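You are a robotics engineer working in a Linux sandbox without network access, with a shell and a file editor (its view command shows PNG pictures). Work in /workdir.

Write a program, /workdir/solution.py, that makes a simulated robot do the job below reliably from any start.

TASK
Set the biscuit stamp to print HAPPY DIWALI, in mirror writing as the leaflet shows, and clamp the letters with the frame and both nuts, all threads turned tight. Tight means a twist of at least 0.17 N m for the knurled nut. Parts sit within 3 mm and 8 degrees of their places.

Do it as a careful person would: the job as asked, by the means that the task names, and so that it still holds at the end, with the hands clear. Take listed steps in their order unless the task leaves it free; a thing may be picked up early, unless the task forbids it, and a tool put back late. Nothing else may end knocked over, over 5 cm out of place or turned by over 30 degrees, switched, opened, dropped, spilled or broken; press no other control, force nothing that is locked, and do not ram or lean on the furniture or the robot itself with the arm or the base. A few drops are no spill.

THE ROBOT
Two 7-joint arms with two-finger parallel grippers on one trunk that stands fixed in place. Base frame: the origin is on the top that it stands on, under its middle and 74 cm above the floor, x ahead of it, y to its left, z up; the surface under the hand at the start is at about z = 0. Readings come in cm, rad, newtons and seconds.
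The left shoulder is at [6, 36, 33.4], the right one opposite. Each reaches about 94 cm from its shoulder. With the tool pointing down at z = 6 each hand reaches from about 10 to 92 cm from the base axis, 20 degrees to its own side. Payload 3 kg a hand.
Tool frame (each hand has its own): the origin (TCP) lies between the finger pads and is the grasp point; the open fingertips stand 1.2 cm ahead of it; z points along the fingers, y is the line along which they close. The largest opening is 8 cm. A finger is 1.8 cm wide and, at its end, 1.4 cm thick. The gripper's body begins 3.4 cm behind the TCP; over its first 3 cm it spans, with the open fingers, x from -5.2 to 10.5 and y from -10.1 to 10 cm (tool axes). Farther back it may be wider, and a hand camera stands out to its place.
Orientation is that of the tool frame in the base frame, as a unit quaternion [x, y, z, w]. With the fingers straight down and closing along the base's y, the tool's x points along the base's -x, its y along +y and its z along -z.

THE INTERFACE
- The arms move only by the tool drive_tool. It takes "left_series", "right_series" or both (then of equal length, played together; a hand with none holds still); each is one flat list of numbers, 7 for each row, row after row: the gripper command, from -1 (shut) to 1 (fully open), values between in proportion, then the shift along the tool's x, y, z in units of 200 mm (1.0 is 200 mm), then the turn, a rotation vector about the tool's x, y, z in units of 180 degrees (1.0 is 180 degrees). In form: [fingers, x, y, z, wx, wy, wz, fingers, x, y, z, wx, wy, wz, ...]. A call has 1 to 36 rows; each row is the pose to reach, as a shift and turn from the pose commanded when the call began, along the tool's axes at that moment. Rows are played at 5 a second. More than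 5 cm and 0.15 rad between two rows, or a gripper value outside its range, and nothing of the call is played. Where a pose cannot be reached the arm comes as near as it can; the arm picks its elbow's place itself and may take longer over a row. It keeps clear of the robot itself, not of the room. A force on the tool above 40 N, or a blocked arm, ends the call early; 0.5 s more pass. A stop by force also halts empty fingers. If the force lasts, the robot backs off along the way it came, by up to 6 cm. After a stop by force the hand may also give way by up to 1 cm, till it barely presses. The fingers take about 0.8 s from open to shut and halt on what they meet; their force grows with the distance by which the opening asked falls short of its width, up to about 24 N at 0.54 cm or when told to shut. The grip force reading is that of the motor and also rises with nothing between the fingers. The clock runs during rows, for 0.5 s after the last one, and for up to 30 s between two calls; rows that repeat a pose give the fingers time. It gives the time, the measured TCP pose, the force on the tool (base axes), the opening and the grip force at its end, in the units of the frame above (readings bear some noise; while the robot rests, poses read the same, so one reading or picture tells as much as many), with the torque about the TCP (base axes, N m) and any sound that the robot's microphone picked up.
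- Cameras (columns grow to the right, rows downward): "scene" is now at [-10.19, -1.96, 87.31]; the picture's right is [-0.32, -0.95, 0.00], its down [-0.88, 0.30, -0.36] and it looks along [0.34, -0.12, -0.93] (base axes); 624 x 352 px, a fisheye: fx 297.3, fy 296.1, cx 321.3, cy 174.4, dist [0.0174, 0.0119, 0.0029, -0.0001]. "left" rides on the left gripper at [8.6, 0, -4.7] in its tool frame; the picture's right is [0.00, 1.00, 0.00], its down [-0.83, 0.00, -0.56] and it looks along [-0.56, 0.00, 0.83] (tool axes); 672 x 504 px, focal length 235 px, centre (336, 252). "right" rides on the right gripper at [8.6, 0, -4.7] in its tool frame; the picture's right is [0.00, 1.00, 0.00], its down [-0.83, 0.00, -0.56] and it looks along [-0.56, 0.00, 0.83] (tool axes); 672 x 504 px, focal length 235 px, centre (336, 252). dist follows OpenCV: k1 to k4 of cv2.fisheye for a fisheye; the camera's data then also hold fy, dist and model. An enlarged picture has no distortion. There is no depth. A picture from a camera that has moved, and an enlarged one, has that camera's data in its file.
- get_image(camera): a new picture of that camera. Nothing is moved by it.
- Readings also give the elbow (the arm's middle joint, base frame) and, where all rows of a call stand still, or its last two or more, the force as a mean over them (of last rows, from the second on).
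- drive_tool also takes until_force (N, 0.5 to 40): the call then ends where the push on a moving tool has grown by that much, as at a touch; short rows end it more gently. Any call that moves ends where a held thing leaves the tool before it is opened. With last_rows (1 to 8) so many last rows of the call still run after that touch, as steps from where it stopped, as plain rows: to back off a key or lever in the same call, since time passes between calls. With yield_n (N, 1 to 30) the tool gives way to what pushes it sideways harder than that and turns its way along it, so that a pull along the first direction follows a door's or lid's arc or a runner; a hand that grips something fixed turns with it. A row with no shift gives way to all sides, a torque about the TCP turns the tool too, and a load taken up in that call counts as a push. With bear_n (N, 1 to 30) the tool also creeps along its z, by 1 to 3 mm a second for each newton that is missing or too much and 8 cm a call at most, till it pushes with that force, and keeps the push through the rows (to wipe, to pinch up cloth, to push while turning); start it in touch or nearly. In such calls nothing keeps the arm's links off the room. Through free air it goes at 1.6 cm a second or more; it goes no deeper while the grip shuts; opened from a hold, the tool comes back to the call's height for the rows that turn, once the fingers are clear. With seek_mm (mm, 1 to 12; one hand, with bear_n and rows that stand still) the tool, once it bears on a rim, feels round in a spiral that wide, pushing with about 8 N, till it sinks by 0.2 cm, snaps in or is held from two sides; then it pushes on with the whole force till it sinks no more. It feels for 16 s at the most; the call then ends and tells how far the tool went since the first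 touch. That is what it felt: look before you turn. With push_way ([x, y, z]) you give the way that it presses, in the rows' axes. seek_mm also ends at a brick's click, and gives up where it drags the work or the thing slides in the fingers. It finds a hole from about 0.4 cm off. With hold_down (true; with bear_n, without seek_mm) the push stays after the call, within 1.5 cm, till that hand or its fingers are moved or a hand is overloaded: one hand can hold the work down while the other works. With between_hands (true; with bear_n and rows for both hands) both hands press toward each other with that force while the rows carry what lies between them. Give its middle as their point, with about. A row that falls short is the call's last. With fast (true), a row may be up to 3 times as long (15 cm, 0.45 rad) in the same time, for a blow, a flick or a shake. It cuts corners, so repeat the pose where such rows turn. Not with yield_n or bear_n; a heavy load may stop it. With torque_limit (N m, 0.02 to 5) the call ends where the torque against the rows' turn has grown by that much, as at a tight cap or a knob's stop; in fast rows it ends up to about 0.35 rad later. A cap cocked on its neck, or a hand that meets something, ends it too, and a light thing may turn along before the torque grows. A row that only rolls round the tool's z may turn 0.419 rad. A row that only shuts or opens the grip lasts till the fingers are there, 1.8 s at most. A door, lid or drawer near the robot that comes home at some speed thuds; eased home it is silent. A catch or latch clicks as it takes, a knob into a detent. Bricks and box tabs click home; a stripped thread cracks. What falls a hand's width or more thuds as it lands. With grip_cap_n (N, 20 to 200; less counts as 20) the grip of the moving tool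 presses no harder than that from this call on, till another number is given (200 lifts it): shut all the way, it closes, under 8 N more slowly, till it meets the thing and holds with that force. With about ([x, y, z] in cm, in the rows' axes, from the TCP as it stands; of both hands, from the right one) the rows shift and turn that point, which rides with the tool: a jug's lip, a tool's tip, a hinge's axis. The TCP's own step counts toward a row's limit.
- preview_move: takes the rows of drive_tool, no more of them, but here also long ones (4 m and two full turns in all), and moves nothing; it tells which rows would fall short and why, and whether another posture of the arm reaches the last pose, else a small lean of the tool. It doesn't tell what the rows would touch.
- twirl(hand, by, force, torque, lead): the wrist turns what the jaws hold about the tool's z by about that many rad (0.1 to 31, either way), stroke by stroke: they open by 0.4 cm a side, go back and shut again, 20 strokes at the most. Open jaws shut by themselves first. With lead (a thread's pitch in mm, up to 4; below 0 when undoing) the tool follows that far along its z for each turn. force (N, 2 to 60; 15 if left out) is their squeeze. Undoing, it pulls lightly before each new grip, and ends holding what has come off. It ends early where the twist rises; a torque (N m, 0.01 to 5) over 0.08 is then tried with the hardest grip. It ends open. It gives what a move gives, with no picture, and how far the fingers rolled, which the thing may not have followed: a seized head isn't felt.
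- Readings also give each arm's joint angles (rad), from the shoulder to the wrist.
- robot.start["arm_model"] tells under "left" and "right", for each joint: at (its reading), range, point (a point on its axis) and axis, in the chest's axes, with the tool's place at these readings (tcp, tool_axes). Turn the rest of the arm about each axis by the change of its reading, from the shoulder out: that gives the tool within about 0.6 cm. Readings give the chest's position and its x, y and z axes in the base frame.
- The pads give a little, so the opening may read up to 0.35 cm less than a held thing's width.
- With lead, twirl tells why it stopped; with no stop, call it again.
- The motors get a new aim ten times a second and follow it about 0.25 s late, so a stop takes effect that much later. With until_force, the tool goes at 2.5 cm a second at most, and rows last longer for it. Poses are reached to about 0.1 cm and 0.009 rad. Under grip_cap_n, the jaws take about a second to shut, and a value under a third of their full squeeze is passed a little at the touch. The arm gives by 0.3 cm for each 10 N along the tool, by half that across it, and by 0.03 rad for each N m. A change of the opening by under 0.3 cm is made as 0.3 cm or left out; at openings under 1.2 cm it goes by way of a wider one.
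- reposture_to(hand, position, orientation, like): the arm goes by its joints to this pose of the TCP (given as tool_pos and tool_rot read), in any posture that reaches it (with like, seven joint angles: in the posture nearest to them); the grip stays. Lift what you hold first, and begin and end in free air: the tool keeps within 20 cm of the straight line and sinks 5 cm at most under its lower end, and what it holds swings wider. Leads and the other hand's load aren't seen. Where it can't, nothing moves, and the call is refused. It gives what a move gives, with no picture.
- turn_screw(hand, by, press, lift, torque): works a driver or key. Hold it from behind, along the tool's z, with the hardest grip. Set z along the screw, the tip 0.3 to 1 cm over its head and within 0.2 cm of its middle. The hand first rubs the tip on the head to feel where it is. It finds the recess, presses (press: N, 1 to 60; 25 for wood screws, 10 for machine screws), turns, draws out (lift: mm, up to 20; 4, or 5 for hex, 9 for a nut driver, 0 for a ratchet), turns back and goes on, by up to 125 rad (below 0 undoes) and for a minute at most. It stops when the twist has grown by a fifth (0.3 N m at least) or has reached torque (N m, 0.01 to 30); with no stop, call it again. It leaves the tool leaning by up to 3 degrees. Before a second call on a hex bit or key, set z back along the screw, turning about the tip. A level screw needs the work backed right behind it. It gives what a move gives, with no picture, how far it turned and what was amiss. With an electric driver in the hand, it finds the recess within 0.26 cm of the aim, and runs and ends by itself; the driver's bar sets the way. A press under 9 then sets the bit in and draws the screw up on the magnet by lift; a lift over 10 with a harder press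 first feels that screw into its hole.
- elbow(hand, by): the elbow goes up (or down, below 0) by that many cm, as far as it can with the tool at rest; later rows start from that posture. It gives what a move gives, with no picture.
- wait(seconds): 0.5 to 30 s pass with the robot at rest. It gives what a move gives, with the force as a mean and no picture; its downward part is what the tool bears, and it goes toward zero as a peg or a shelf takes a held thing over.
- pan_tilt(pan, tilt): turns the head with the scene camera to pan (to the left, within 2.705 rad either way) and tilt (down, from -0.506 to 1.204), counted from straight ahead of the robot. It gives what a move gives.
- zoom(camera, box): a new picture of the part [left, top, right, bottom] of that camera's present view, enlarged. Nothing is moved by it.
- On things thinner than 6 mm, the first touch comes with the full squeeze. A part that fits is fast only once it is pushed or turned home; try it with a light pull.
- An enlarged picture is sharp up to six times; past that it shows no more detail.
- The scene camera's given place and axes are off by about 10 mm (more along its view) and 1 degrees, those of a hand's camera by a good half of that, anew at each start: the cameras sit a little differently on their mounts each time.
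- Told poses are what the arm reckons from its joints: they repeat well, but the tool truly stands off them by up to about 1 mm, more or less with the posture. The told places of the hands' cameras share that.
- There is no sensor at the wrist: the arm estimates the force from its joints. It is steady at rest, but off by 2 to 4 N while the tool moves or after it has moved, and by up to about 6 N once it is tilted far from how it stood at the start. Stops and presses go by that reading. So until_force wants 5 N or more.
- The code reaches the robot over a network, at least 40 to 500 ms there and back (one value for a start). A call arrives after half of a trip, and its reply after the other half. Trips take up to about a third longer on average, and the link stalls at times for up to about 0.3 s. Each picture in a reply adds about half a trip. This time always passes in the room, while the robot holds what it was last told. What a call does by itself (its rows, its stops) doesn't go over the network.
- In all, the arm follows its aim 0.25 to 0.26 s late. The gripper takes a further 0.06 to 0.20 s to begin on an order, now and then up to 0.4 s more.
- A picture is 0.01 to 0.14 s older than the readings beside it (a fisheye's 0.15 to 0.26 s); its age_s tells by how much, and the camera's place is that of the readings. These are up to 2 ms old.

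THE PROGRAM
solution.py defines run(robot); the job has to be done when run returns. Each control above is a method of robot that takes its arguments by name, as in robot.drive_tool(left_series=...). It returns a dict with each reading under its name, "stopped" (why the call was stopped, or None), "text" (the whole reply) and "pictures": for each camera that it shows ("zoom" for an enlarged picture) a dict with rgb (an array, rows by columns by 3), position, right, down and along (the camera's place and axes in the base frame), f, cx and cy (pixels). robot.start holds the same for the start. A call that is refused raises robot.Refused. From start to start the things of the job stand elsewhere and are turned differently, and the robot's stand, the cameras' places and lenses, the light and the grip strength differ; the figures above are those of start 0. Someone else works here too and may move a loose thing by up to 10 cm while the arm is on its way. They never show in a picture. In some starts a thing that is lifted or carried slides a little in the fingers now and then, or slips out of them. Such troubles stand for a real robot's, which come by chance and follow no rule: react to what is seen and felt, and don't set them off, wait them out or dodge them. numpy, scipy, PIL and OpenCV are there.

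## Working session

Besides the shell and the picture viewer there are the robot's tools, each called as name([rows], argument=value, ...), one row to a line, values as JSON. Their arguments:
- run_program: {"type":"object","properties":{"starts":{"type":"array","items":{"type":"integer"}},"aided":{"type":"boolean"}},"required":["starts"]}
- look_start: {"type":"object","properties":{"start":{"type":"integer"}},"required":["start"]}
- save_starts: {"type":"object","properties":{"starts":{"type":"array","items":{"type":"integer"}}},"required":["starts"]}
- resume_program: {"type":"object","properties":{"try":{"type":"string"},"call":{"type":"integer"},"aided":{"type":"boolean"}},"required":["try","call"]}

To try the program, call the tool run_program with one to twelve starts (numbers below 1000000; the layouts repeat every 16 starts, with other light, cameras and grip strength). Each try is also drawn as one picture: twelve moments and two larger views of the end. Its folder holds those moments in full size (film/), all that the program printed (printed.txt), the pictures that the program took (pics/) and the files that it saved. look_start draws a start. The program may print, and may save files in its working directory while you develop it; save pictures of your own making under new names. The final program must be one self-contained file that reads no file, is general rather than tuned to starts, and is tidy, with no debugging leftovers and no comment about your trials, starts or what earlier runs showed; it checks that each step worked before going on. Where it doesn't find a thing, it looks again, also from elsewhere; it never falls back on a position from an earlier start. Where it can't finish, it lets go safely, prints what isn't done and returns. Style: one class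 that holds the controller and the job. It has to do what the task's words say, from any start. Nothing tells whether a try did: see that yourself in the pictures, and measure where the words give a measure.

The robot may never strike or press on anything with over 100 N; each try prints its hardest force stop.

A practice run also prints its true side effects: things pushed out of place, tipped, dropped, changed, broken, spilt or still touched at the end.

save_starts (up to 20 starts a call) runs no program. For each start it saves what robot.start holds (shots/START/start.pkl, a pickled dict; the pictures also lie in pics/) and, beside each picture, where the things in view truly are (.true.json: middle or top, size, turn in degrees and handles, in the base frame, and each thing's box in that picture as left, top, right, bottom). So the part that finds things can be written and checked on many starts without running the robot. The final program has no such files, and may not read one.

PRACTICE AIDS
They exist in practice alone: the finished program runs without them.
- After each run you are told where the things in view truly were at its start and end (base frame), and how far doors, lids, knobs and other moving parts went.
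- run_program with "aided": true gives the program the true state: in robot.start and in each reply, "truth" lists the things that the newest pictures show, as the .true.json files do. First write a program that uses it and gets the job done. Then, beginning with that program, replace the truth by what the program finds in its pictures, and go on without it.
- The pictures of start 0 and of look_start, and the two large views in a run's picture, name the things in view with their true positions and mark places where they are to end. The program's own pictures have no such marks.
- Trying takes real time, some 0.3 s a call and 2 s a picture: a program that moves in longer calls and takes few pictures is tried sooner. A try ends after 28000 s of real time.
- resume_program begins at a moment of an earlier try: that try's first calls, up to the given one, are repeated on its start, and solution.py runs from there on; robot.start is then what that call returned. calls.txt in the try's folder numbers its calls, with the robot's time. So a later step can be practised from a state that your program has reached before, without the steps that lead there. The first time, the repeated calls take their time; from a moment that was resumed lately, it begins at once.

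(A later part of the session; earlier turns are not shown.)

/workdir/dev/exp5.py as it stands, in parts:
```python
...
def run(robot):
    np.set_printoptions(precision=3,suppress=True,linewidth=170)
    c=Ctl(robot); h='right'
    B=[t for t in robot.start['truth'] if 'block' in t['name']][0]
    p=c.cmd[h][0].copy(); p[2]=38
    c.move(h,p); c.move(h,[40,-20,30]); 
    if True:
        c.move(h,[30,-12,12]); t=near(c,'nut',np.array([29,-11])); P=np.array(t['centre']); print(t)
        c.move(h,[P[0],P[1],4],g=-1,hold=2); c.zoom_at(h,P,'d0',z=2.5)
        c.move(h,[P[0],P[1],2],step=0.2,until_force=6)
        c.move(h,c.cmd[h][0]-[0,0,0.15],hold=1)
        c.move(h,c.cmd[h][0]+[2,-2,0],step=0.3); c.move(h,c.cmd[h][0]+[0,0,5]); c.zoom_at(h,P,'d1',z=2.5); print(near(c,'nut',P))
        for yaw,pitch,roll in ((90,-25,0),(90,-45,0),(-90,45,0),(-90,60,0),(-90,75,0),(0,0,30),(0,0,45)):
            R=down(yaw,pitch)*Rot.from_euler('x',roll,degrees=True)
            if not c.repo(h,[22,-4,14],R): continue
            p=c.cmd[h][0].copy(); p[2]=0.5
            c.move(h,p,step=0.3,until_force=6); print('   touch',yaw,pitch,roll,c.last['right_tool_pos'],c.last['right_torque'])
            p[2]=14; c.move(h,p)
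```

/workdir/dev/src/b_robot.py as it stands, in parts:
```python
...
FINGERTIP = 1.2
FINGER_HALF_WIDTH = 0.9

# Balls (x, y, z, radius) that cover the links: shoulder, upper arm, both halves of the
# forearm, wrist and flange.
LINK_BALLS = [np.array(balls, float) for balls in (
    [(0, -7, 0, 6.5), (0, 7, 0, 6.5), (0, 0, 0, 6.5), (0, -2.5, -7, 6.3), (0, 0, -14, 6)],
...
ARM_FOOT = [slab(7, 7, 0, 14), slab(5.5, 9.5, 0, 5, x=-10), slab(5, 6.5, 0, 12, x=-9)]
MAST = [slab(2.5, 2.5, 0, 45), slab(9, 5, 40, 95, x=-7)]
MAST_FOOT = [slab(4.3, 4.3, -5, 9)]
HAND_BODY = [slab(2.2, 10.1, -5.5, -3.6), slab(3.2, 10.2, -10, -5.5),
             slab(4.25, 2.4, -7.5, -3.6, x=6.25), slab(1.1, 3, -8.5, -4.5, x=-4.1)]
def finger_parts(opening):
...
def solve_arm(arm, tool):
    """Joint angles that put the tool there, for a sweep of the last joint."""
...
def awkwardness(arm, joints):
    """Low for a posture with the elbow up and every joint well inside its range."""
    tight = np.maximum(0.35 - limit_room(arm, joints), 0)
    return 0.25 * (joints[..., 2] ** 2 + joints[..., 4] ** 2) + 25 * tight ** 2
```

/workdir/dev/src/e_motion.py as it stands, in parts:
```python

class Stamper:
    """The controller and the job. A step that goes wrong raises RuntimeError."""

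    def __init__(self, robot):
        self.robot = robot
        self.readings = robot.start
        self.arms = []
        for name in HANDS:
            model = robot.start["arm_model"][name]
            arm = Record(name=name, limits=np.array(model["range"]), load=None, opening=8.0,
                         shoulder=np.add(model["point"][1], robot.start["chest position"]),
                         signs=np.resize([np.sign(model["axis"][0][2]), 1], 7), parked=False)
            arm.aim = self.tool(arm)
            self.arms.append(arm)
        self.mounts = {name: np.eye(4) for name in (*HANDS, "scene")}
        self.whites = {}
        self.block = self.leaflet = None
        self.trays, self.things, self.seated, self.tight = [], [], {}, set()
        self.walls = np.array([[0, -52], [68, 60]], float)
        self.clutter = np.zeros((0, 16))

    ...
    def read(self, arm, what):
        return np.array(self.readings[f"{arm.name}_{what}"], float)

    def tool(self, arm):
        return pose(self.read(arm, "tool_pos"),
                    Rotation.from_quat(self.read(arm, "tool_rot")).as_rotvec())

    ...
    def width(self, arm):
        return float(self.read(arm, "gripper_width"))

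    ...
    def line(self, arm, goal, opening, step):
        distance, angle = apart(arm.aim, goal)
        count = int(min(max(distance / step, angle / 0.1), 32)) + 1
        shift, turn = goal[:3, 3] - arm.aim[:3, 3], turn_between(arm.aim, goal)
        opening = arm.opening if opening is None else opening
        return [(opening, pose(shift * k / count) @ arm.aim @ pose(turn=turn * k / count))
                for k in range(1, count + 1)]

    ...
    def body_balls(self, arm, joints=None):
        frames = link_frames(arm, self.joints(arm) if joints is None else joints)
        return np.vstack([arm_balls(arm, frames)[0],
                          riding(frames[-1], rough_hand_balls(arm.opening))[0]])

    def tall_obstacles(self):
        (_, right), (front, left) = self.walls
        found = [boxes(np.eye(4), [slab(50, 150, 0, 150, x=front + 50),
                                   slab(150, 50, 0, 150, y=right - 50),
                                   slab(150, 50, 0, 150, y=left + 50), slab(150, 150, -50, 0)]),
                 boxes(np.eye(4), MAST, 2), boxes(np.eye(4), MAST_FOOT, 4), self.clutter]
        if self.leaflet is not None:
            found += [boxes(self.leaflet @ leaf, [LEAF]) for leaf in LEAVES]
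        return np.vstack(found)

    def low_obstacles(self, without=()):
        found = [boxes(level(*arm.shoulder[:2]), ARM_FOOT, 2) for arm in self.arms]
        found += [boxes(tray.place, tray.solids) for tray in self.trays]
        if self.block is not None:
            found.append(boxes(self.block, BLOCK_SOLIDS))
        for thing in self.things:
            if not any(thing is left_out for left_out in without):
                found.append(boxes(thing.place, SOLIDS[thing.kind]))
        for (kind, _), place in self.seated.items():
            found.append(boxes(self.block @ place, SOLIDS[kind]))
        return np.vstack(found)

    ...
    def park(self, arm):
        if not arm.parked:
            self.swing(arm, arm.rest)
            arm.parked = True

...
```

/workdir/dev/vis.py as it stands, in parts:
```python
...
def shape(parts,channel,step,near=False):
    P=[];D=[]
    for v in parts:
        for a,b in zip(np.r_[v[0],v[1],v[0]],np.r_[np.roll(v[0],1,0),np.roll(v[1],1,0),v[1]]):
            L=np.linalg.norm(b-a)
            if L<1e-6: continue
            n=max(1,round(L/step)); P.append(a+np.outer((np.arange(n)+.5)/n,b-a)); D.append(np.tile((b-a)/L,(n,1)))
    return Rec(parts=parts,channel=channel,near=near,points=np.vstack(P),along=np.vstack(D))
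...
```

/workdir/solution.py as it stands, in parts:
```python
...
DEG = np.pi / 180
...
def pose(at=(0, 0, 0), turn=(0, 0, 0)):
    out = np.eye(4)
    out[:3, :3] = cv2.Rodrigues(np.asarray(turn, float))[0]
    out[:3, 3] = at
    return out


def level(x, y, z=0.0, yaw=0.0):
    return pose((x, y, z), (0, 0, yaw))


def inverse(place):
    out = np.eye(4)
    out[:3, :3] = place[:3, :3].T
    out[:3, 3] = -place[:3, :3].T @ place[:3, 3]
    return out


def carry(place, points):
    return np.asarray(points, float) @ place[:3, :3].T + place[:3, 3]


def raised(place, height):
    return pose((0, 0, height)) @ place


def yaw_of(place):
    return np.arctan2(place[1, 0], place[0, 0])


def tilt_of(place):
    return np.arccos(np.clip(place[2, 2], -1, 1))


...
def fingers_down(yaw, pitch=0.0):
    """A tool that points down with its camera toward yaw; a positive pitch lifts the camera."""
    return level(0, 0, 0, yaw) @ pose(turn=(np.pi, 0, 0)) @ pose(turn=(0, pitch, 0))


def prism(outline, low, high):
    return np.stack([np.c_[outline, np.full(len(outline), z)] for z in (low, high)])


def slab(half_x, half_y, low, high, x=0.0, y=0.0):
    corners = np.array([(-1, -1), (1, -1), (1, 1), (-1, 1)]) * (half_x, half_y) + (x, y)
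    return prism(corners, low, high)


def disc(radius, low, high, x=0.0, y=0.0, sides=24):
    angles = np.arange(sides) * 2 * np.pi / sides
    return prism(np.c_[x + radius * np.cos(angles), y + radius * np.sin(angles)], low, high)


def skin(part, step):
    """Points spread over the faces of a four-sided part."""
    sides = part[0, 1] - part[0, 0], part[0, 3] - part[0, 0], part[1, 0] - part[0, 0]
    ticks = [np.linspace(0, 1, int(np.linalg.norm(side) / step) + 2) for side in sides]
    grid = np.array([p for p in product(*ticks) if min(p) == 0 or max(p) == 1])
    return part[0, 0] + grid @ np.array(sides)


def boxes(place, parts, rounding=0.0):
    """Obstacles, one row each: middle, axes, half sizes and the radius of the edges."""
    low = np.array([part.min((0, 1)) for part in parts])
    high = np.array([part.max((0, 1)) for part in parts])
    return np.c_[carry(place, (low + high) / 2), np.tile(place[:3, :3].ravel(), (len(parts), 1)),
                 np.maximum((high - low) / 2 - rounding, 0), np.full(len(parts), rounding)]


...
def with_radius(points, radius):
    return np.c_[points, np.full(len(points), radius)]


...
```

```bash
cd /workdir/dev/src; python - <<'EOF'
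s=open('b_robot.py').read()
s=s.replace('''MAST = [slab(2.5, 2.5, 0, 45), slab(9, 5, 40, 95, x=-7)]
MAST_FOOT = [slab(4.3, 4.3, -5, 9)]
''','''MAST = [slab(2.2, 2.2, 0, 45, x=-1), slab(9, 5, 40, 95, x=-7), slab(8.5, 3, 9.3, 11.7, x=-1.5)]
MAST_FOOT = [slab(5, 5, -5, 10)]
''')
open('b_robot.py','w').write(s)
EOF
cat > c_parts.py <<'EOF'


# ---------------------------------------------------------------- the things of the job

BLOCK_TOP = 2.4
POCKET_FLOOR = 1.8
STUD_TIP = 3.7
STUD_SPACING = 14.4
TILE_TOP = 2.4
TRAY_FLOOR = 0.4

# Where each part belongs in the block's frame, in the leaflet's order. A part's origin is the
# middle of its underside.
TILE_SEATS = [Record(kind="tile", letter=letter,
                     place=level(((len(word) - 1) / 2 - k) * 1.76, row, POCKET_FLOOR))
              for word, row in (("HAPPY", 2.2), ("DIWALI", -2.2)) for k, letter in enumerate(word)]
FRAME_SEAT = Record(kind="frame", letter=None, place=level(0, 0, BLOCK_TOP))
NUT_SEATS = [Record(kind="nut", letter=None, place=level(side * STUD_SPACING / 2, 0, 3.4))
             for side in (1, -1)]

# The mirrored letters, as the middle lines of their strokes.
STROKES = {
    "A": [[(-.49, -.6), (0, .6), (.49, -.6)], [(-.33, -.21), (.33, -.21)]],
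    "D": [[(.4, -.6), (.4, .6), (-.08, .6), (-.45, .3), (-.45, -.3), (-.08, -.6), (.4, -.6)]],
    "E": [[(-.42, .6), (.39, .6), (.39, -.6), (-.42, -.6)], [(.39, 0), (-.3, 0)]],
    "H": [[(-.41, -.6), (-.41, .6)], [(.41, -.6), (.41, .6)], [(-.41, 0), (.41, 0)]],
    "I": [[(0, -.6), (0, .6)]],
    "L": [[(.39, .6), (.39, -.6), (-.42, -.6)]],
    "P": [[(.4, -.6), (.4, .6), (-.14, .6), (-.43, .42), (-.43, .1), (-.14, -.08), (.4, -.08)]],
    "T": [[(-.48, .6), (.48, .6)], [(0, .6), (0, -.6)]],
    "W": [[(-.54, .6), (-.29, -.6), (0, .25), (.29, -.6), (.54, .6)]],
    "Y": [[(-.47, .6), (0, 0), (.47, .6)], [(0, 0), (0, -.6)]]}


def stroke(start, end):
    heading = np.arctan2(end[1] - start[1], end[0] - start[0])
    angles = heading + np.pi * np.r_[1.5:2.6:1 / 3, 0.5:1.6:1 / 3]
    ring = 0.125 * np.c_[np.cos(angles), np.sin(angles)]
    return prism(ring + np.repeat([end, start], 4, 0), 2.1, TILE_TOP)


def outline_model(parts, colour, step, facing=False):
    """Points along the edges of the parts; the colour channel is higher inside than outside."""
    points, along = [], []
    for low, high in parts:
        for a, b in zip(np.r_[low, high, low],
                        np.r_[np.roll(low, 1, 0), np.roll(high, 1, 0), high]):
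            length = np.linalg.norm(b - a)
            count = max(round(length / step), int(length > 0.05))
            points += [a + (b - a) * (k + 0.5) / count for k in range(count)]
            along += [(b - a) / max(length, 0.05)] * count
    return Record(parts=parts, colour=colour, facing=facing, points=np.array(points),
                  along=np.array(along))


def tray_walls(half_x):
    return ([slab(half_x, 0.2, 0, 1.4, y=side * 11.3) for side in (1, -1)]
            + [slab(0.2, 11.5, 0, 1.4, x=side * (half_x - 0.2)) for side in (1, -1)]
            + [slab(half_x, 11.5, -1, TRAY_FLOOR)])


SOLIDS = {
    "tile": [slab(0.75, 1.2, 0, 0.58), slab(0.75, 0.95, 0.58, 2.1), slab(0.55, 0.72, 2.1, TILE_TOP)],
    "nut": [disc(1.25, 0, 1.05)],
    "frame": [slab(6.2, 1.14, 0, 0.4), slab(1.55, 0.44, 0.4, 1.4)] + [
        part for side in (1, -1) for part in (slab(6.2, 0.47, 0, 0.4, y=side * 3.73),
                                              slab(0.425, 4.2, 0, 0.4, x=side * 5.775),
                                              slab(1.3, 1.5, 0, 0.4, x=side * 7.3))]}
OUTSIDES = {
    "tile": with_radius(np.vstack([skin(part, 1.0) for part in SOLIDS["tile"][:2]]), 0.0),
    "nut": with_radius(disc(1.25, 0, 1.05, sides=10).reshape(-1, 3), 0.0),
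    "frame": with_radius(np.vstack([skin(part, 2.0)[::2] for part in SOLIDS["frame"]]), 0.0)}
BLOCK_SOLIDS = [slab(8.8, 4.6, 0, BLOCK_TOP)] + [
    slab(0.3, 0.3, BLOCK_TOP, STUD_TIP, x=seat.place[0, 3]) for seat in NUT_SEATS]
RAILS = [slab(0.45, 4.7, 0, 1.6, x=side * 3.05, y=5.65) for side in (1, -1)]
TRAYS = [Record(half=(half_x, 11.5), solids=tray_walls(half_x) + extras,
                outline=outline_model([slab(half_x, 11.5, 0.2, 1.4)], "red", 0.8))
         for half_x, extras in ((9.25, []), (10.75, RAILS))]
LEAF = slab(21, 0.3, 0, 28.2)
LEAVES = [pose((0, side * 9.65, 0), (side * 20 * DEG, 0, 0)) for side in (1, -1)]
LEAFLET_PARTS = [carry(leaf, LEAF) for leaf in LEAVES]

LEAFLET_OUTLINE = outline_model([carry(LEAVES[1], slab(21, 0.02, 0, 28.2))], "red", 1.0)
BLOCK_OUTLINE = outline_model(BLOCK_SOLIDS[:1], "yellow", 0.25)
POCKET_OUTLINE = outline_model([slab(0.805, 1.24, BLOCK_TOP, BLOCK_TOP, *seat.place[:2, 3])
                                for seat in TILE_SEATS], "dark", 0.4, facing=True)
OUTLINES = {"tile": outline_model(SOLIDS["tile"][:2], "any", 0.15),
            "nut": outline_model(SOLIDS["nut"], "brass", 0.15),
            "frame": outline_model(SOLIDS["frame"], "teal", 0.3)}
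LETTERS = {letter: outline_model([stroke(a, b) for line in lines for a, b in zip(line, line[1:])],
                                 "red", 0.12) for letter, lines in STROKES.items()}

# The turns in which a part can come to rest, the upright one first.
RESTS = {"tile": [(0, 0, 0), (0, 90 * DEG, 0), (99 * DEG, 0, 0), (np.pi, 0, 0)],
         "nut": [(0, 0, 0), (90 * DEG, 0, 0)], "frame": [(0, 0, 0)]}


def outlines_of(thing):
    return [OUTLINES[thing.kind]] + ([LETTERS[thing.letter]] if thing.letter else [])


def corners_of(kind, place):
    return carry(place, np.vstack([part.reshape(-1, 3) for part in SOLIDS[kind]]))


def middle_of(thing):
    corners = corners_of(thing.kind, thing.place)
    return (corners.min(0) + corners.max(0)) / 2


def boxes_of(kind, place):
    if kind == "nut":
        return np.vstack([boxes(place @ level(0, 0, 0, k * np.pi / 4), [slab(1.2, 0.5, 0, 1.05)])
                          for k in range(4)])
    return boxes(place, SOLIDS[kind])


def name_of(thing):
    return f"{thing.letter or ''} {thing.kind}".strip()
EOF
cat > d_vision.py <<'EOF'


# ---------------------------------------------------------------- seeing

def camera_of(picture):
    axes = Rotation.from_matrix(np.c_[picture["right"], picture["down"], picture["along"]])
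    return Record(place=pose(picture["position"], axes.as_rotvec()), f=picture["f"],
                  centre=np.array([picture["cx"], picture["cy"]]) - 0.5,
                  size=picture["rgb"].shape[:2])


def camera_above(camera, middle, half, scale):
    """A camera at the same spot that looks straight down, with scale pixels to the cm."""
    place = pose(camera.place[:3, 3])
    place[:3, :3] = (0, -1, 0), (-1, 0, 0), (0, 0, -1)
    size = (2 * np.broadcast_to(half, 2) * scale).astype(int)
    seen = carry(inverse(place), middle)
    return Record(place=place, f=scale * seen[2], centre=size[::-1] / 2 - scale * seen[:2],
                  size=tuple(size))


def lens_of(camera):
    return np.array([(camera.f, 0, camera.centre[0]), (0, camera.f, camera.centre[1]), (0, 0, 1)])


def warp(image, camera, onto):
    mapping = lens_of(camera) @ (inverse(camera.place) @ onto.place)[:3, :3]
    return cv2.warpPerspective(image, mapping @ np.linalg.inv(lens_of(onto)), onto.size[::-1],
                               flags=cv2.INTER_LINEAR | cv2.WARP_INVERSE_MAP,
                               borderMode=cv2.BORDER_REPLICATE)


def margins(size):
    """Each pixel's distance from the picture's border."""
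    rows, columns = (np.minimum(np.arange(n), np.arange(n)[::-1]) for n in size)
    return np.minimum.outer(rows, columns).astype(np.float32)


def log_colours(rgb):
    return np.log(cv2.GaussianBlur(rgb.astype(np.float32), (0, 0), 0.8) + 6)


def tint_of(logs):
    """The commonest tint among these pixels, as red and blue over green."""
    tints = (logs[..., ::2] - logs[..., 1:2]).reshape(-1, 2)
    return np.median(tints[tints.sum(1) < np.percentile(tints.sum(1), 55)], 0)


def view_of(camera, logs, table_tint):
    """A picture as channels that tell the materials from the table, whatever the light."""
    a, b = (logs[..., k] - logs[..., 1] - np.float32(tint) for k, tint in zip((0, 2), table_tint))
    return Record(**vars(camera), any=logs, red=a + b, teal=-a, yellow=-b, brass=-b - abs(a),
                  dark=-logs[..., 1], hidden=np.zeros(camera.size, np.uint8))


def pixels(camera, seen):
    """Where points given in the camera's own frame appear."""
    return seen[..., :2] / np.maximum(seen[..., 2:], 0.3) * camera.f + camera.centre


def project(camera, points):
    return pixels(camera, carry(inverse(camera.place), points))


def at_height(camera, pixel, z):
    ray = camera.place[:3, :3] @ np.r_[(pixel - camera.centre) / camera.f, 1]
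    return camera.place[:3, 3] + ray * (z - camera.place[2, 3]) / min(ray[2], -1e-3)


def sample(image, spots, mode=cv2.INTER_LINEAR):
    return cv2.remap(image, spots.astype(np.float32), None, mode, borderMode=cv2.BORDER_REPLICATE)


def paint(camera, parts, seen):
    """The silhouette of parts whose pose in the camera's frame is seen."""
    mask = np.zeros(camera.size, np.uint8)
    for part in parts:
        corners = carry(seen, part.reshape(-1, 3))
        if corners[:, 2].max() > 0.5:
            hull = cv2.convexHull(np.round(pixels(camera, corners) * 16).astype(np.int32))
            cv2.fillConvexPoly(mask, hull, 1, shift=4)
    return mask


def hide(view, parts, place, margin):
    mask = paint(view, parts, inverse(view.place) @ place)
    view.hidden |= cv2.dilate(mask, np.ones((2 * margin + 1,) * 2, np.uint8))


def shows(view, point):
    column, row = project(view, point).astype(int)
    return 0 <= row < view.size[0] and 0 <= column < view.size[1] and not view.hidden[row, column]


def edge_field(image):
    """Edges as vectors of the doubled angle, so that dark on light and light on dark agree."""
    image = cv2.GaussianBlur(image.astype(np.float32), (0, 0), 1.0)
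    slope = (cv2.Sobel(image, cv2.CV_32F, 1, 0) + 1j * cv2.Sobel(image, cv2.CV_32F, 0, 1)) / 8
    square = np.atleast_3d(slope ** 2).mean(2)
    return np.dstack([square.real, square.imag]).astype(np.float32), abs(square)[..., None]


def match(view, image, parts, places, reach, scale, faint=0.02):
    """Slides each pose up to reach cm and ranks them by how much of the outline is seen."""
    corners = np.vstack([carry(place, np.vstack(parts).reshape(-1, 3)) for place in places])
    z = np.median(corners[:, 2])
    spots = corners + (corners - view.place[:3, 3]) * (corners[:, 2:] - z) / (
        view.place[2, 3] - corners[:, 2:])
    middle, half = (spots.min(0) + spots.max(0)) / 2, np.ptp(spots, axis=0)[:2] / 2 + 4 / scale
    small, large = (camera_above(view, middle, half + extra, scale) for extra in (0, reach))
    shrink = view.f / np.linalg.norm(middle - view.place[:3, 3]) / scale
    field, strength = edge_field(
        warp(cv2.GaussianBlur(image.astype(np.float32), (0, 0), 0.4 * shrink), view, large))
    clear = warp(margins(view.size) * (view.hidden == 0), view, large)[..., None] > 2
    field = (field * clear / (strength + faint ** 2)).astype(np.float32)
    ranked = []
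    for place in places:
        template, strength = edge_field(paint(small, parts, inverse(small.place) @ place))
        _, score, _, spot = cv2.minMaxLoc(cv2.matchTemplate(field, template, cv2.TM_CCORR))
        shift = (small.centre + spot - large.centre)[::-1] / -scale
        ranked.append((score / strength.sum(), level(*shift) @ place))
    return sorted(ranked, key=lambda entry: -entry[0])


def find_edges(view, outline, seen, reach):
    """For the model's points on its silhouette: the normal, the edge found along it, a weight."""
    points = carry(seen, outline.points)
    spots = pixels(view, points)
    along = pixels(view, points + 0.01 * outline.along @ seen[:3, :3].T) - spots
    along /= np.maximum(np.linalg.norm(along, axis=1, keepdims=True), 1e-9)
    normals = along[:, ::-1] * (1, -1)
    sides = sample(paint(view, outline.parts, seen),
                   spots[:, None] + normals[:, None] * [[-1.8], [1.8]], cv2.INTER_NEAREST)
    normals *= np.where(sides[:, :1] > sides[:, 1:], 1, -1)
    keep = ((sides[:, 0] != sides[:, 1]) & (points[:, 2] > 1)
            & ((spots > 3) & (spots < np.array(view.size[::-1]) - 4)).all(1)
            & (sample(view.hidden, spots[None], cv2.INTER_NEAREST)[0] == 0))
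    if outline.facing:
        toward = inverse(seen)[:3, 3] - outline.points
        keep &= (np.cross(outline.along, (0, 0, 1)) * toward).sum(1) > 0.3
    spots, along, normals = spots[keep], along[keep], normals[keep]
    if not keep.any():
        return outline.points[keep], normals, np.zeros(0), np.zeros(0)
    steps = np.arange(-reach - 1, reach + 2.0)
    profile = np.mean([sample(getattr(view, outline.colour),
                              (spots + k * along)[:, None] + normals[:, None] * steps[:, None])
                       for k in (-1.5, 0, 1.5)], 0)
    slope = (profile[:, :-2] - profile[:, 2:]) / 2
    slope = np.sqrt((slope ** 2).mean(2)) if slope.ndim == 3 else np.maximum(slope, 0)
    best = np.clip((slope * np.exp(-0.5 * (steps[1:-1] / reach) ** 2)).argmax(1), 1, 2 * reach - 1)
    before, peak, after = (slope[np.arange(len(best)), best + k] for k in (-1, 0, 1))
    fine = np.clip(0.5 * (before - after) / np.minimum(before - 2 * peak + after, -1e-6), -1, 1)
    return (outline.points[keep], normals, (spots * normals).sum(1) + steps[best + 1] + fine,
            np.clip((peak - 0.008) / 0.025, 0, 1))


def fit(views, outlines, seen, spread, reaches, start=None):
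    """Finds the unknowns of seen(unknowns, view), each zero give or take its spread, that lay
    the outlines on the pictures' edges. Also gives the share of the outlines that then fits."""
    spread = np.asarray(spread, float)
    unknowns = np.zeros(len(spread)) if start is None else start
    for reach in reaches:
        found = [(view, find_edges(view, outline, seen(unknowns, view), reach))
                 for view in views for outline in outlines]
        weights = np.concatenate([edges[3] for _, edges in found])
        if len(weights) < 8:
            return unknowns, 0.0

        def misses(values):
            return np.concatenate([(pixels(view, carry(seen(values, view), points)) * normals).sum(1)
                                   - edges for view, (points, normals, edges, _) in found])

        miss = misses(unknowns)
        slopes = np.stack([misses(unknowns + nudge) - miss
                           for nudge in np.diag(spread / 100)], 1) * 100
        step, noise = np.zeros(len(spread)), max(0.5, reach / 6)
        for slack in (3, 2, 1, 1, 1):
            trust = weights / (1 + ((miss + slopes @ step) / (slack * noise)) ** 2) / (2 * noise) ** 2
            step = np.linalg.solve(slopes.T @ (slopes * trust[:, None]) + np.eye(len(spread)),
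                                   -slopes.T @ (trust * miss) - unknowns / spread)
        unknowns, miss = unknowns + step * spread, miss + slopes @ step
    return unknowns, float(np.mean(weights * (abs(miss) < 1.5)))


def refine(view, outlines, place, spread, reach, pivot=None):
    """Fits one pose, by shifts and turns about the pivot, to edges up to reach cm away."""
    pivot = pose(place[:3, 3]) if pivot is None else pivot

    def moved(values):
        return pivot @ pose(values[:3], values[3:]) @ inverse(pivot) @ place

    widest = reach * view.f / np.linalg.norm(place[:3, 3] - view.place[:3, 3])
    reaches = np.geomspace(max(widest, 4), 3, 5).round().astype(int)
    values, quality = fit([view], outlines, lambda values, _: inverse(view.place) @ moved(values),
                          spread, reaches)
    return moved(values), quality


def blobs(mask, joining):
    """Pixels (column, row) of each patch of the mask, bridging gaps of that many pixels."""
    joined = cv2.dilate(mask.astype(np.uint8), np.ones((joining, joining), np.uint8))
    count, labels = cv2.connectedComponents(joined)
    rows, columns = np.nonzero(mask)
    return [np.c_[columns, rows][labels[rows, columns] == k] for k in range(1, count)]


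def letter_templates():
    camera = Record(f=64e3, centre=np.array([79.5, 79.5]), size=(160, 160))
    names = list(product(LETTERS, np.arange(0, 360, 5) * DEG))
    return names, np.array([cv2.resize(
        paint(camera, LETTERS[letter].parts, level(0, 0, 1e3, yaw)).astype(np.float32), (40, 40),
        interpolation=cv2.INTER_AREA) for letter, yaw in names])


TEMPLATE_NAMES, TEMPLATES = letter_templates()
TEMPLATE_PIXEL = 1 / 16


def read_letter(view, top):
    """The letter of an upright tile with its top near that point, its pose and the likeness."""
    ticks = np.arange(-24.5, 25) * TEMPLATE_PIXEL
    grid = top + np.stack(np.meshgrid(ticks, ticks, [0]), -1)[:, :, 0]
    patch = np.clip(sample(view.red, project(view, grid)) * 2.5 - 1.1, 0, 1)
    sight = top - view.place[:3, 3]
    flank = 0.26 * sight[:2] / sight[2] / TEMPLATE_PIXEL
    templates = np.max([np.roll(TEMPLATES, np.round(flank * share).astype(int), (2, 1))
                        for share in (0, 0.5, 1)], 0).reshape(-1, 1600)
    windows = np.lib.stride_tricks.sliding_window_view(patch, (40, 40)).reshape(-1, 1600)
    shared = templates @ windows.T
    likeness = shared / ((templates ** 2).sum(1)[:, None] + (patch ** 2).sum() - shared)
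    best, window = np.unravel_index(likeness.argmax(), likeness.shape)
    letter, yaw = TEMPLATE_NAMES[best]
    shift = (np.array(divmod(window, 11))[::-1] - 5) * TEMPLATE_PIXEL
    return letter, level(*top[:2] + shift, top[2] - TILE_TOP, yaw), likeness.max()


def resting_poses(view, kind, pixel, floor):
    """The ways in which a part can lie on that floor with its coloured portion at the pixel."""
    anchor = (0, 0, 2.25 if kind == "tile" else 0.5)
    places = []
    for k, turn in enumerate(RESTS[kind]):
        rest = raised(pose(turn=turn), floor - corners_of(kind, pose(turn=turn))[:, 2].min())
        whole = kind == "tile" and k in (1, 2)
        for yaw in range(0, 1 if (kind, k) == ("nut", 0) else 360 if whole else 180, 10):
            place = level(0, 0, 0, yaw * DEG) @ rest
            point = carry(place, anchor)
            places.append(pose(at_height(view, pixel, point[2]) - point) @ place)
    return places
EOF
cat > f_perceive.py <<'EOF'

    # ------------------------------------------------------------ pictures

    def scene_view(self):
        """The whole table from above, pieced together from enlarged views of the head camera."""
        for arm in self.arms:
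            self.park(arm)
        whole = self.robot.get_image(camera="scene")["pictures"]["scene"]
        head = camera_of(whole)
        above = camera_above(head, (38, 0, 0), (36, 58), 14)
        total, weight = 0, 1e-6
        for x, y in product((18, 48), (39, 13, -13, -39)):
            seen = carry(inverse(head.place), (x, y, 0))
            off_axis = np.hypot(*seen[:2])
            spot = head.centre + head.f * np.arctan2(off_axis, seen[2]) * seen[:2] / off_axis
            corner = np.clip(spot - 54, 0, np.array(head.size[::-1]) - 108).astype(int).tolist()
            picture = self.robot.zoom(camera="scene", box=corner + [k + 108 for k in corner])
            camera = camera_of(picture["pictures"]["zoom"])
            share = warp(margins(camera.size), camera, above)[..., None]
            total = total + share * warp(log_colours(picture["pictures"]["zoom"]["rgb"]), camera, above)
            weight = weight + share
        logs, covered = (total / weight).astype(np.float32), weight[..., 0] > 3
        above.place = above.place @ self.mounts["scene"]
        view = view_of(above, logs, self.tints.setdefault("scene", tint_of(logs[covered])))
        view.hidden |= ~covered
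        hide(view, MAST[2:] + [disc(5, 0, 5)], np.eye(4), 4)
        for arm in self.arms:
            hide(view, ARM_FOOT, level(*arm.shoulder[:2]), 1)
            for *point, radius in self.body_balls(arm):
                size = radius * view.f / (view.place[2, 3] - point[2])
                cv2.circle(view.hidden, project(view, point).astype(int).tolist(), int(size), 1, -1)
        return view

    def hand_view(self, arm, point, span):
        """A picture from the hand, enlarged to show span cm to each side of the point."""
        seen = carry(inverse(self.tool(arm) @ HAND_CAMERA @ self.mounts[arm.name]), point)
        half = HAND_PICTURE / 2 / np.clip(HAND_PICTURE[1] / 2 / HAND_FOCUS * seen[2] / span, 1, 5)
        spot = np.clip(HAND_PICTURE / 2 + HAND_FOCUS * seen[:2] / seen[2], half, HAND_PICTURE - half)
        box = np.r_[spot - half, spot + half].round().astype(int).tolist()
        picture = self.robot.zoom(camera=arm.name, box=box)["pictures"]["zoom"]
        camera, logs = camera_of(picture), log_colours(picture["rgb"])
        camera.place = camera.place @ self.mounts[arm.name]
        view = view_of(camera, logs, self.tints.setdefault(arm.name, tint_of(logs)))
        hide(view, finger_parts(self.width(arm)), self.tool(arm), int(view.f / 70))
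        return view

    # ------------------------------------------------------------ finding things

    def find_large(self, view, image, outline, near, yaws):
        places = [level(*near, 0, yaw * DEG) for yaw in yaws]
        score, place = match(view, image, outline.parts, places, (28, 48), 2.5)[0]
        return refine(view, [outline], place, (1, 1, 0.001, 0.001, 0.001, 0.05), 1.0)[0], score

    def find_furnishings(self, view):
        """Finds the leaflet, the block, the trays and the cloth in the head camera's view."""
        place, score = self.find_large(view, view.red, outline_model(
            [carry(LEAVES[1], slab(21, 0.02, 0, 9))], "red", 1.0), (50, 0), range(-126, -53, 2))
        self.leaflet = refine(view, [LEAFLET_OUTLINE], place, (1, 1, 0.001, 0.001, 0.001, 0.05), 1)[0]
        self.dbg = [score]
        hide(view, LEAFLET_PARTS, self.leaflet, 3)
        self.trays = []
        for tray in TRAYS:
            place, score = self.find_large(view, view.red, tray.outline, (36, 0), range(-180, 0, 3))
            self.dbg.append(score)
            self.trays.append(Record(**vars(tray), place=place))
        wood = (view.teal < -0.2) & (view.yellow > 0.2)
        place, score = self.find_large(view, wood, BLOCK_OUTLINE, (36, 0), range(-180, 0, 3))
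        self.dbg.append(score)
        self.block = place

    def floor_under(self, point):
        if (abs(carry(inverse(self.block), point)[:2]) < (8.8, 4.6)).all():
            return BLOCK_TOP
        return TRAY_FLOOR * any((abs(carry(inverse(tray.place), point)[:2]) < tray.half).all()
                                for tray in self.trays)

    def on_floor(self, view, pixel, height):
        """The point at this pixel that is that far above whatever lies beneath it."""
        for floor in (BLOCK_TOP, TRAY_FLOOR, 0):
            point = at_height(view, pixel, floor + height)
            if self.floor_under(point) >= floor:
                break
        return point

    def settle(self, view, kind, letter, places, reach):
        """The thing that fits best from these guesses; it may lean if that fits clearly better."""
        thing = Record(kind=kind, letter=letter, quality=-1)
        flat, leaning = (0.3, 0.3, 0.03, 0.002, 0.002, 0.1), (0.4, 0.4, 0.4, 0.15, 0.15, 0.1)
        for place in places:
            place, quality = refine(view, outlines_of(thing), place, flat, reach)
            if quality > thing.quality:
                thing.place, thing.quality = place, quality
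        place, quality = refine(view, outlines_of(thing), thing.place, leaning, 2 * reach)
        thing.dbg = (round(thing.quality, 2), round(quality, 2))
        if quality > thing.quality + 0.12 or kind == "frame":
            thing.place, thing.quality = place, quality
        return thing

    def find_things(self, view, wanted=lambda point: True):
        """The tiles, the nuts and the frame that the view shows at wanted points."""
        found, clear = [], view.hidden == 0
        scale = view.f / view.place[2, 3]
        for kind, mask, least, most in (("tile", view.red > 0.62, 0.04, 2.5),
                                        ("nut", view.brass > 0.2, 1.2, 12),
                                        ("frame", view.teal > 0.22, 15, 200)):
            for blob in blobs(mask & clear, int(scale * (0.15 if kind == "nut" else 0.5)) + 1):
                pixel = (blob.min(0) + blob.max(0)) / 2
                point = self.on_floor(view, pixel, TILE_TOP if kind == "tile" else 0.6)
                corner = [at_height(view, pixel + step, point[2]) - point for step in np.eye(2)]
                area = len(blob) * np.linalg.norm(np.cross(*corner))
                if not (least < area < most and wanted(point)):
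                    continue
                floor = self.floor_under(point)
                if kind == "tile":
                    letter, place, likeness = read_letter(view, point)
                    if likeness > 0.62:
                        found.append(self.settle(view, kind, letter, [place], 0.15))
                        found[-1].dbg += (round(float(likeness), 2),)
                        continue
                    floor = self.floor_under(self.on_floor(view, pixel, 1.0))
                if kind == "frame":
                    places = [level(*point, yaw * DEG) for yaw in range(0, 180, 4)]
                    ranked = match(view, mask, SOLIDS[kind], places, 5, 4)
                else:
                    ranked = match(view, mask if kind == "nut" else view.any, OUTLINES[kind].parts,
                                   resting_poses(view, kind, pixel, floor), 0.6, 12)
                thing = self.settle(view, kind, None, [place for _, place in ranked[:3]],
                                    0.7 if kind == "frame" else 0.2)
                thing.dbg += ("m", round(float(ranked[0][0]), 2), round(area, 2)) + ((round(float(likeness), 2),) if kind == "tile" else ())
                if ranked[0][0] > 0.3:
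                    found.append(thing)
        return found
EOF
python - <<'EOF'
s=open('b_robot.py').read()
s=s.replace('''FINGER_HALF_WIDTH = 0.9
''','''FINGER_HALF_WIDTH = 0.9
HAND_CAMERA = pose((8.6, 0, -4.7), (0, -34.1 * DEG, 0)) @ level(0, 0, 0, 90 * DEG)
HAND_PICTURE = np.array([672, 504])
HAND_FOCUS = 235
''')
open('b_robot.py','w').write(s)
s=open('e_motion.py').read()
s=s.replace('self.whites = {}','self.tints = {}').replace('self.trays, self.things, self.seated, self.tight = [], [], {}, set()','self.trays, self.things, self.seated, self.tight = [], [], [], []')
s=s.replace('boxes(np.eye(4), MAST, 2), boxes(np.eye(4), MAST_FOOT, 4)','boxes(np.eye(4), MAST, 1), boxes(np.eye(4), MAST_FOOT, 4.5)')
s=s.replace('''found.append(boxes(thing.place, SOLIDS[thing.kind]))
        for (kind, _), place in self.seated.items():
            found.append(boxes(self.block @ place, SOLIDS[kind]))''','''found.append(boxes_of(thing.kind, thing.place))
        found += [boxes_of(seat.kind, self.block @ seat.place) for seat in self.seated]''')
s=s.replace('\nclass Stamper:','\n\n# ---------------------------------------------------------------- the robot at work\n\nclass Stamper:')
open('e_motion.py','w').write(s)
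EOF
cd ..; cat > build.py <<'EOF'
"""python dev/build.py [hook.py ...]  -> /workdir/solution.py ; with 'lib' writes dev/lib.py only"""
import glob,sys,os
here=os.path.dirname(os.path.abspath(__file__))
text=''.join(open(f).read() for f in sorted(glob.glob(here+'/src/*.py')))
open(here+'/lib.py','w').write(text)
if 'lib' not in sys.argv:
    for h in sys.argv[1:]: text+='\n\n'+open(h).read()
    open(here+'/../solution.py','w').write(text)
EOF
cat > fake.py <<'EOF'
import sys,pickle,os,time; sys.path.insert(0,'/workdir/dev')
os.system('python /workdir/dev/build.py lib')
from lib import *
np.set_printoptions(precision=2,suppress=True,linewidth=170)
def load(n): return pickle.load(open(n+'.pkl','rb'))
class Fake:
    class Refused(Exception): pass
    def __init__(s,n):
        s.n=n; s.start=pickle.load(open(f'/workdir/shots/{n}/start.pkl','rb')); s.k=0
    def get_image(s,camera): s.k=0; return {'pictures':{'scene':load(f'/workdir/data/{s.n}/s')['pic']}}
    def zoom(s,camera,box):
        k=s.k; s.k+=1; return {'pictures':{'zoom':load(f'/workdir/data/{s.n}/s{k//4}{k%4}')['pic']}}
def stamper(n):
    c=Stamper(Fake(n)); d=load(f'/workdir/data/{n}/s00'); c.readings=d['read']
    for a in c.arms:
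        a.parked=True; j=solve_arm(a,level(40,a.shoulder[1],38)@fingers_down(np.pi)); a.rest=j[awkwardness(a,j).argmin()]
    return c
def truths(n):
    import glob; T={}
    for f in sorted(glob.glob(f'/workdir/data/{n}/*.pkl')):
        for t in load(f[:-4])['truth']: T[t['name'],tuple(np.round(t['centre'],0)) if 'tile' in t['name'] or 'nut' in t['name'] else 0]=t
    return list(T.values())
def show(view,items,path=None,crop=None,S=1):
    im=np.clip(np.exp(view.any)-6,0,255).astype(np.uint8); im[view.hidden>0]=im[view.hidden>0]//2+np.uint8([0,0,70])
    im=cv2.resize(im,None,fx=S,fy=S,interpolation=cv2.INTER_CUBIC)
    for o,T in items:
        seen=inverse(view.place)@T; p,n,d,w=find_edges(view,o,seen,3); uv=pixels(view,carry(seen,p))
        ok=(w>.5)&(abs((uv*n).sum(1)-d)<1.5)
        for u,k in zip(uv,ok): cv2.circle(im,tuple(np.round(((u+.5)*S-.5)*8).astype(int).tolist()),6,(0,255,0) if k else (255,0,255),-1,cv2.LINE_AA,3)
    if path: cv2.imwrite(path,im[...,::-1])
    return im
EOF
cat > /tmp/t3.py <<'EOF'
import sys; sys.path.insert(0,'/workdir/dev')
from fake import *
for n in map(int,sys.argv[1:]):
    c=stamper(n); t0=time.time(); v=c.scene_view(); t1=time.time(); c.find_furnishings(v); t2=time.time()
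    T=truths(n); B=[t for t in T if 'block' in t['name']][0]
    Bt=level(*B['centre'][:2],0,B['yaw']*DEG)
    x,q=fit([v],[BLOCK_OUTLINE],lambda x,v:inverse(v.place@pose(x[:3],x[3:]))@Bt,[1,1,1.5,.017,.017,.017],[45,30,16,8,4,3,3])
    v.place=v.place@pose(x[:3],x[3:]); v.hidden[:]=0; c.mounts['scene']=pose(x[:3],x[3:]); v=c.scene_view(); c.find_furnishings(v)
    out=''
    for nm,P in (('leaflet',c.leaflet),('letter tray',c.trays[0].place),('frame tray',c.trays[1].place),('block',c.block)):
        t=[t for t in T if nm in t['name']]
        out+=f' {nm[:8]} {P[:2,3]-t[0]["centre"][:2]} {yaw_of(P)/DEG-t[0]["yaw"]:.1f}' if t else f' {nm} {P[:2,3]} {yaw_of(P)/DEG:.0f}'
    t3=time.time(); F=c.find_things(v); print(n,np.array(c.dbg),out,'t %.1f %.1f %.1f'%(t1-t0,t2-t1,time.time()-t3))
    used=set(); worst=0; lk=[]
    for f in F:
        m=middle_of(f); k=min(range(len(T)),key=lambda k:np.linalg.norm(m-T[k]['centre'])+99*(f.kind not in T[k]['name'] or 'tray' in T[k]['name'])); t=T[k]; e=m-t['centre']
        ye=(yaw_of(f.place)/DEG-t['yaw']+90)%180-90 if f.kind=='frame' or f.letter in('H','I') else (yaw_of(f.place)/DEG-t['yaw']+180)%360-180 if f.letter else 0
        bad=np.linalg.norm(e)>0.6 or abs(ye)>5 or (f.kind=='tile' and (f.letter or '?').lower()!=t['name'][7]) or abs(tilt_of(f.place)/DEG-t.get('tilt',0))>4
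        if np.linalg.norm(e)<3: used.add(k)
        if bad: print('   ',name_of(f),m,t['name'],e,'yaw %.0f tilt %.0f/%s'%(ye,tilt_of(f.place)/DEG,t.get('tilt')),f.dbg)
        else:
            worst=max(worst,np.linalg.norm(e))
            if f.letter: lk.append(f.dbg[2])
    print('    worst %.2f minlike %.2f missing'%(worst,min(lk)),[(t['name'],t['centre']) for k,t in enumerate(T) if k not in used and any(w in t['name'] for w in('tile','nut','teal'))])
    show(v,[(LEAFLET_OUTLINE,c.leaflet),(BLOCK_OUTLINE,c.block)]+[(t.outline,t.place) for t in c.trays]+[(o,f.place) for f in F for o in outlines_of(f)[:1]],f'/tmp/s{n}.png')
EOF
cd /workdir; python /tmp/t3.py 0 12 13
```

```text
0 [0.52 0.75 0.56 0.97]  leaflet [0.33 0.15] -0.1 letter tray [37.63 24.01] -89 frame tr [0.16 0.14] 0.1 block [-0. -0.] -0.0 t 0.4 1.1 0.6
    nut [ 43.81 -28.83   1.65] knurled nut [-0.29  0.37  0.75] yaw 0 tilt 90/0 (0.7, 0.73, 'm', 0.76, np.float64(5.45))
    nut [ 34.84 -29.75   1.65] knurled nut [-0.16  0.35  0.75] yaw 0 tilt 90/0 (0.64, 0.7, 'm', 0.72, np.float64(5.1))
    frame [ 24.32 -27.65   0.47] teal frame [ 0.42 -0.15 -1.23] yaw -0 tilt 8/7 (0.79, 0.93, 'm', 0.9, np.float64(85.31))
    worst 0.25 minlike 0.83 missing []
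12 [0.52 0.71 0.69 0.97]  leaflet [ 0.45 -0.06] 0.6 letter t [ 0.39 -0.19] 0.3 frame tr [ 0.2  -0.03] 0.2 block [-0.  0.] -0.0 t 0.4 1.1 0.7
    tile [61.1  20.74  1.2 ] letter i tile [ 0.2   0.04 -0.  ] yaw 0 tilt 0/0 (0.81, 0.7, 'm', 0.56, np.float64(0.29), 0.61)
    nut [23.67  3.71  0.07] knurled nut [ 0.17 -0.09 -0.43] yaw 0 tilt 20/0 (0.71, 0.94, 'm', 0.83, np.float64(4.96))
    nut [ 23.35 -29.86   1.25] knurled nut [-0.05  0.44  0.75] yaw 0 tilt 90/0 (0.88, 0.81, 'm', 0.83, np.float64(5.46))
    frame [ 23.95 -22.09   0.34] teal frame [ 0.45 -0.09 -1.26] yaw 0 tilt 11/8 (0.65, 0.95, 'm', 0.93, np.float64(83.39))
    worst 0.49 minlike 0.70 missing []
13 [0.52 0.75 0.69 0.97]  leaflet [ 1.34 -0.02] -3.8 letter t [ 0.33 -0.12] -0.1 frame tr [ 0.24 -0.  ] -0.7 block [-0.  0.] -0.0 t 0.4 1.1 0.6
    I tile [ 19.12 -23.82   1.15] letter w tile [-0.98  0.08  0.35] yaw 4 tilt 27/90 (0.38, 0.51, 0.78)
    nut [ 33.74 -32.3    1.65] knurled nut [-0.26  0.1   0.75] yaw 0 tilt 90/0 (0.67, 0.66, 'm', 0.73, np.float64(5.14))
    nut [ 24.43 -14.45   1.65] knurled nut [-0.27  0.25  0.75] yaw 0 tilt 90/0 (0.68, 0.76, 'm', 0.7, np.float64(4.89))
    worst 0.52 minlike 0.79 missing []
```

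```bash
cd /workdir; python - <<'EOF'
import cv2,numpy as np
a=cv2.imread('/tmp/s13.png'); print(a.shape)
b=cv2.resize(a[480:800,900:1400],None,fx=3,fy=3,interpolation=cv2.INTER_CUBIC)
cv2.imwrite('/tmp/a.png',a); cv2.imwrite('/tmp/b.png',b)
EOF
```

```text
(1008, 1624, 3)
```

View /tmp/a.png

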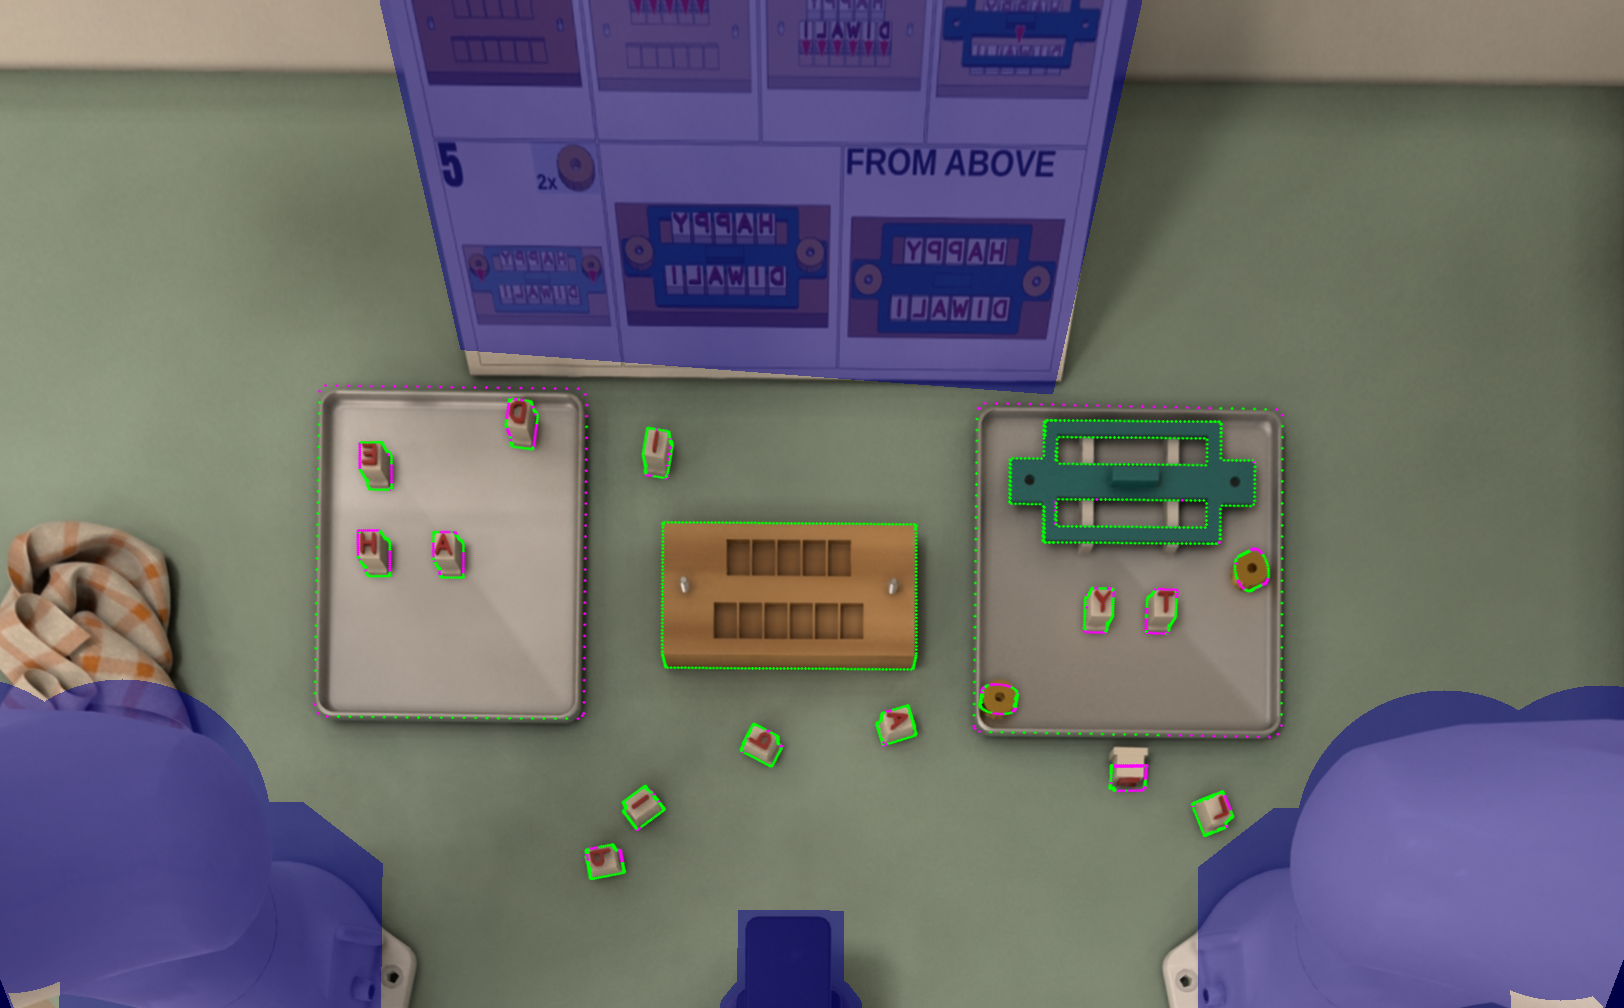

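```bash
cd /workdir; cat > /tmp/t4.py <<'EOF'
import sys; sys.path.insert(0,'/workdir/dev')
from fake import *
rows=[]
def strip(v,P,half):
    u=project(v,P); h=int(half*v.f/np.linalg.norm(P-v.place[:3,3])); x,y=u.astype(int); sl=np.s_[max(y-h,0):y+h,max(x-h,0):x+h]
    ims=[np.clip(np.exp(v.any[sl])-6,0,255)]+[np.repeat(np.clip(128+250*ch[sl],0,255)[...,None],3,2) for ch in (v.brass,v.yellow*0.5,-v.teal)]
    return np.vstack([cv2.resize(i,(190,190),interpolation=cv2.INTER_CUBIC) for i in ims]).clip(0,255).astype(np.uint8)
for n in (0,12,13,14):
    c=stamper(n); v=c.scene_view()
    for t in truths(n):
        if 'nut' in t['name']:
            P=np.array(t['centre']); 
            bl=[b.mean(0) for b in blobs((v.brass>0.2)&(v.hidden==0),3) if 100<len(b)<2500]; u=min(bl,key=lambda b:np.linalg.norm(b-project(v,P)))
            rows.append(strip(v,at_height(v,u,1),2.5))
for f in ('runs/008_start0/n0','runs/008_start0/n4'):
    d=load(f); v=view_of(camera_of(d['pic']),log_colours(d['pic']['rgb']),(-.13,-.1)); P=min([np.array(t['centre']) for t in d['truth'] if 'nut' in t['name']],key=lambda p:np.linalg.norm(p-d['read']['right_tool_pos']))
    rows.append(strip(v,P,2.8))
cv2.imwrite('/tmp/a.png',np.hstack(rows)[...,::-1])
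EOF
python /tmp/t4.py
```

```text
Traceback (most recent call last):
  File "/tmp/t4.py", line 16, in <module>
    d=load(f); v=view_of(camera_of(d['pic']),log_colours(d['pic']['rgb']),(-.13,-.1)); P=min([np.array(t['centre']) for t in d['truth'] if 'nut' in t['name']],key=lambda p:np.linalg.norm(p-d['read']['right_tool_pos']))
  File "/workdir/dev/fake.py", line 5, in load
    def load(n): return pickle.load(open(n+'.pkl','rb'))
                                    ~~~~^^^^^^^^^^^^^^^
FileNotFoundError: [Errno 2] No such file or directory: 'runs/008_start0/n0.pkl'
```

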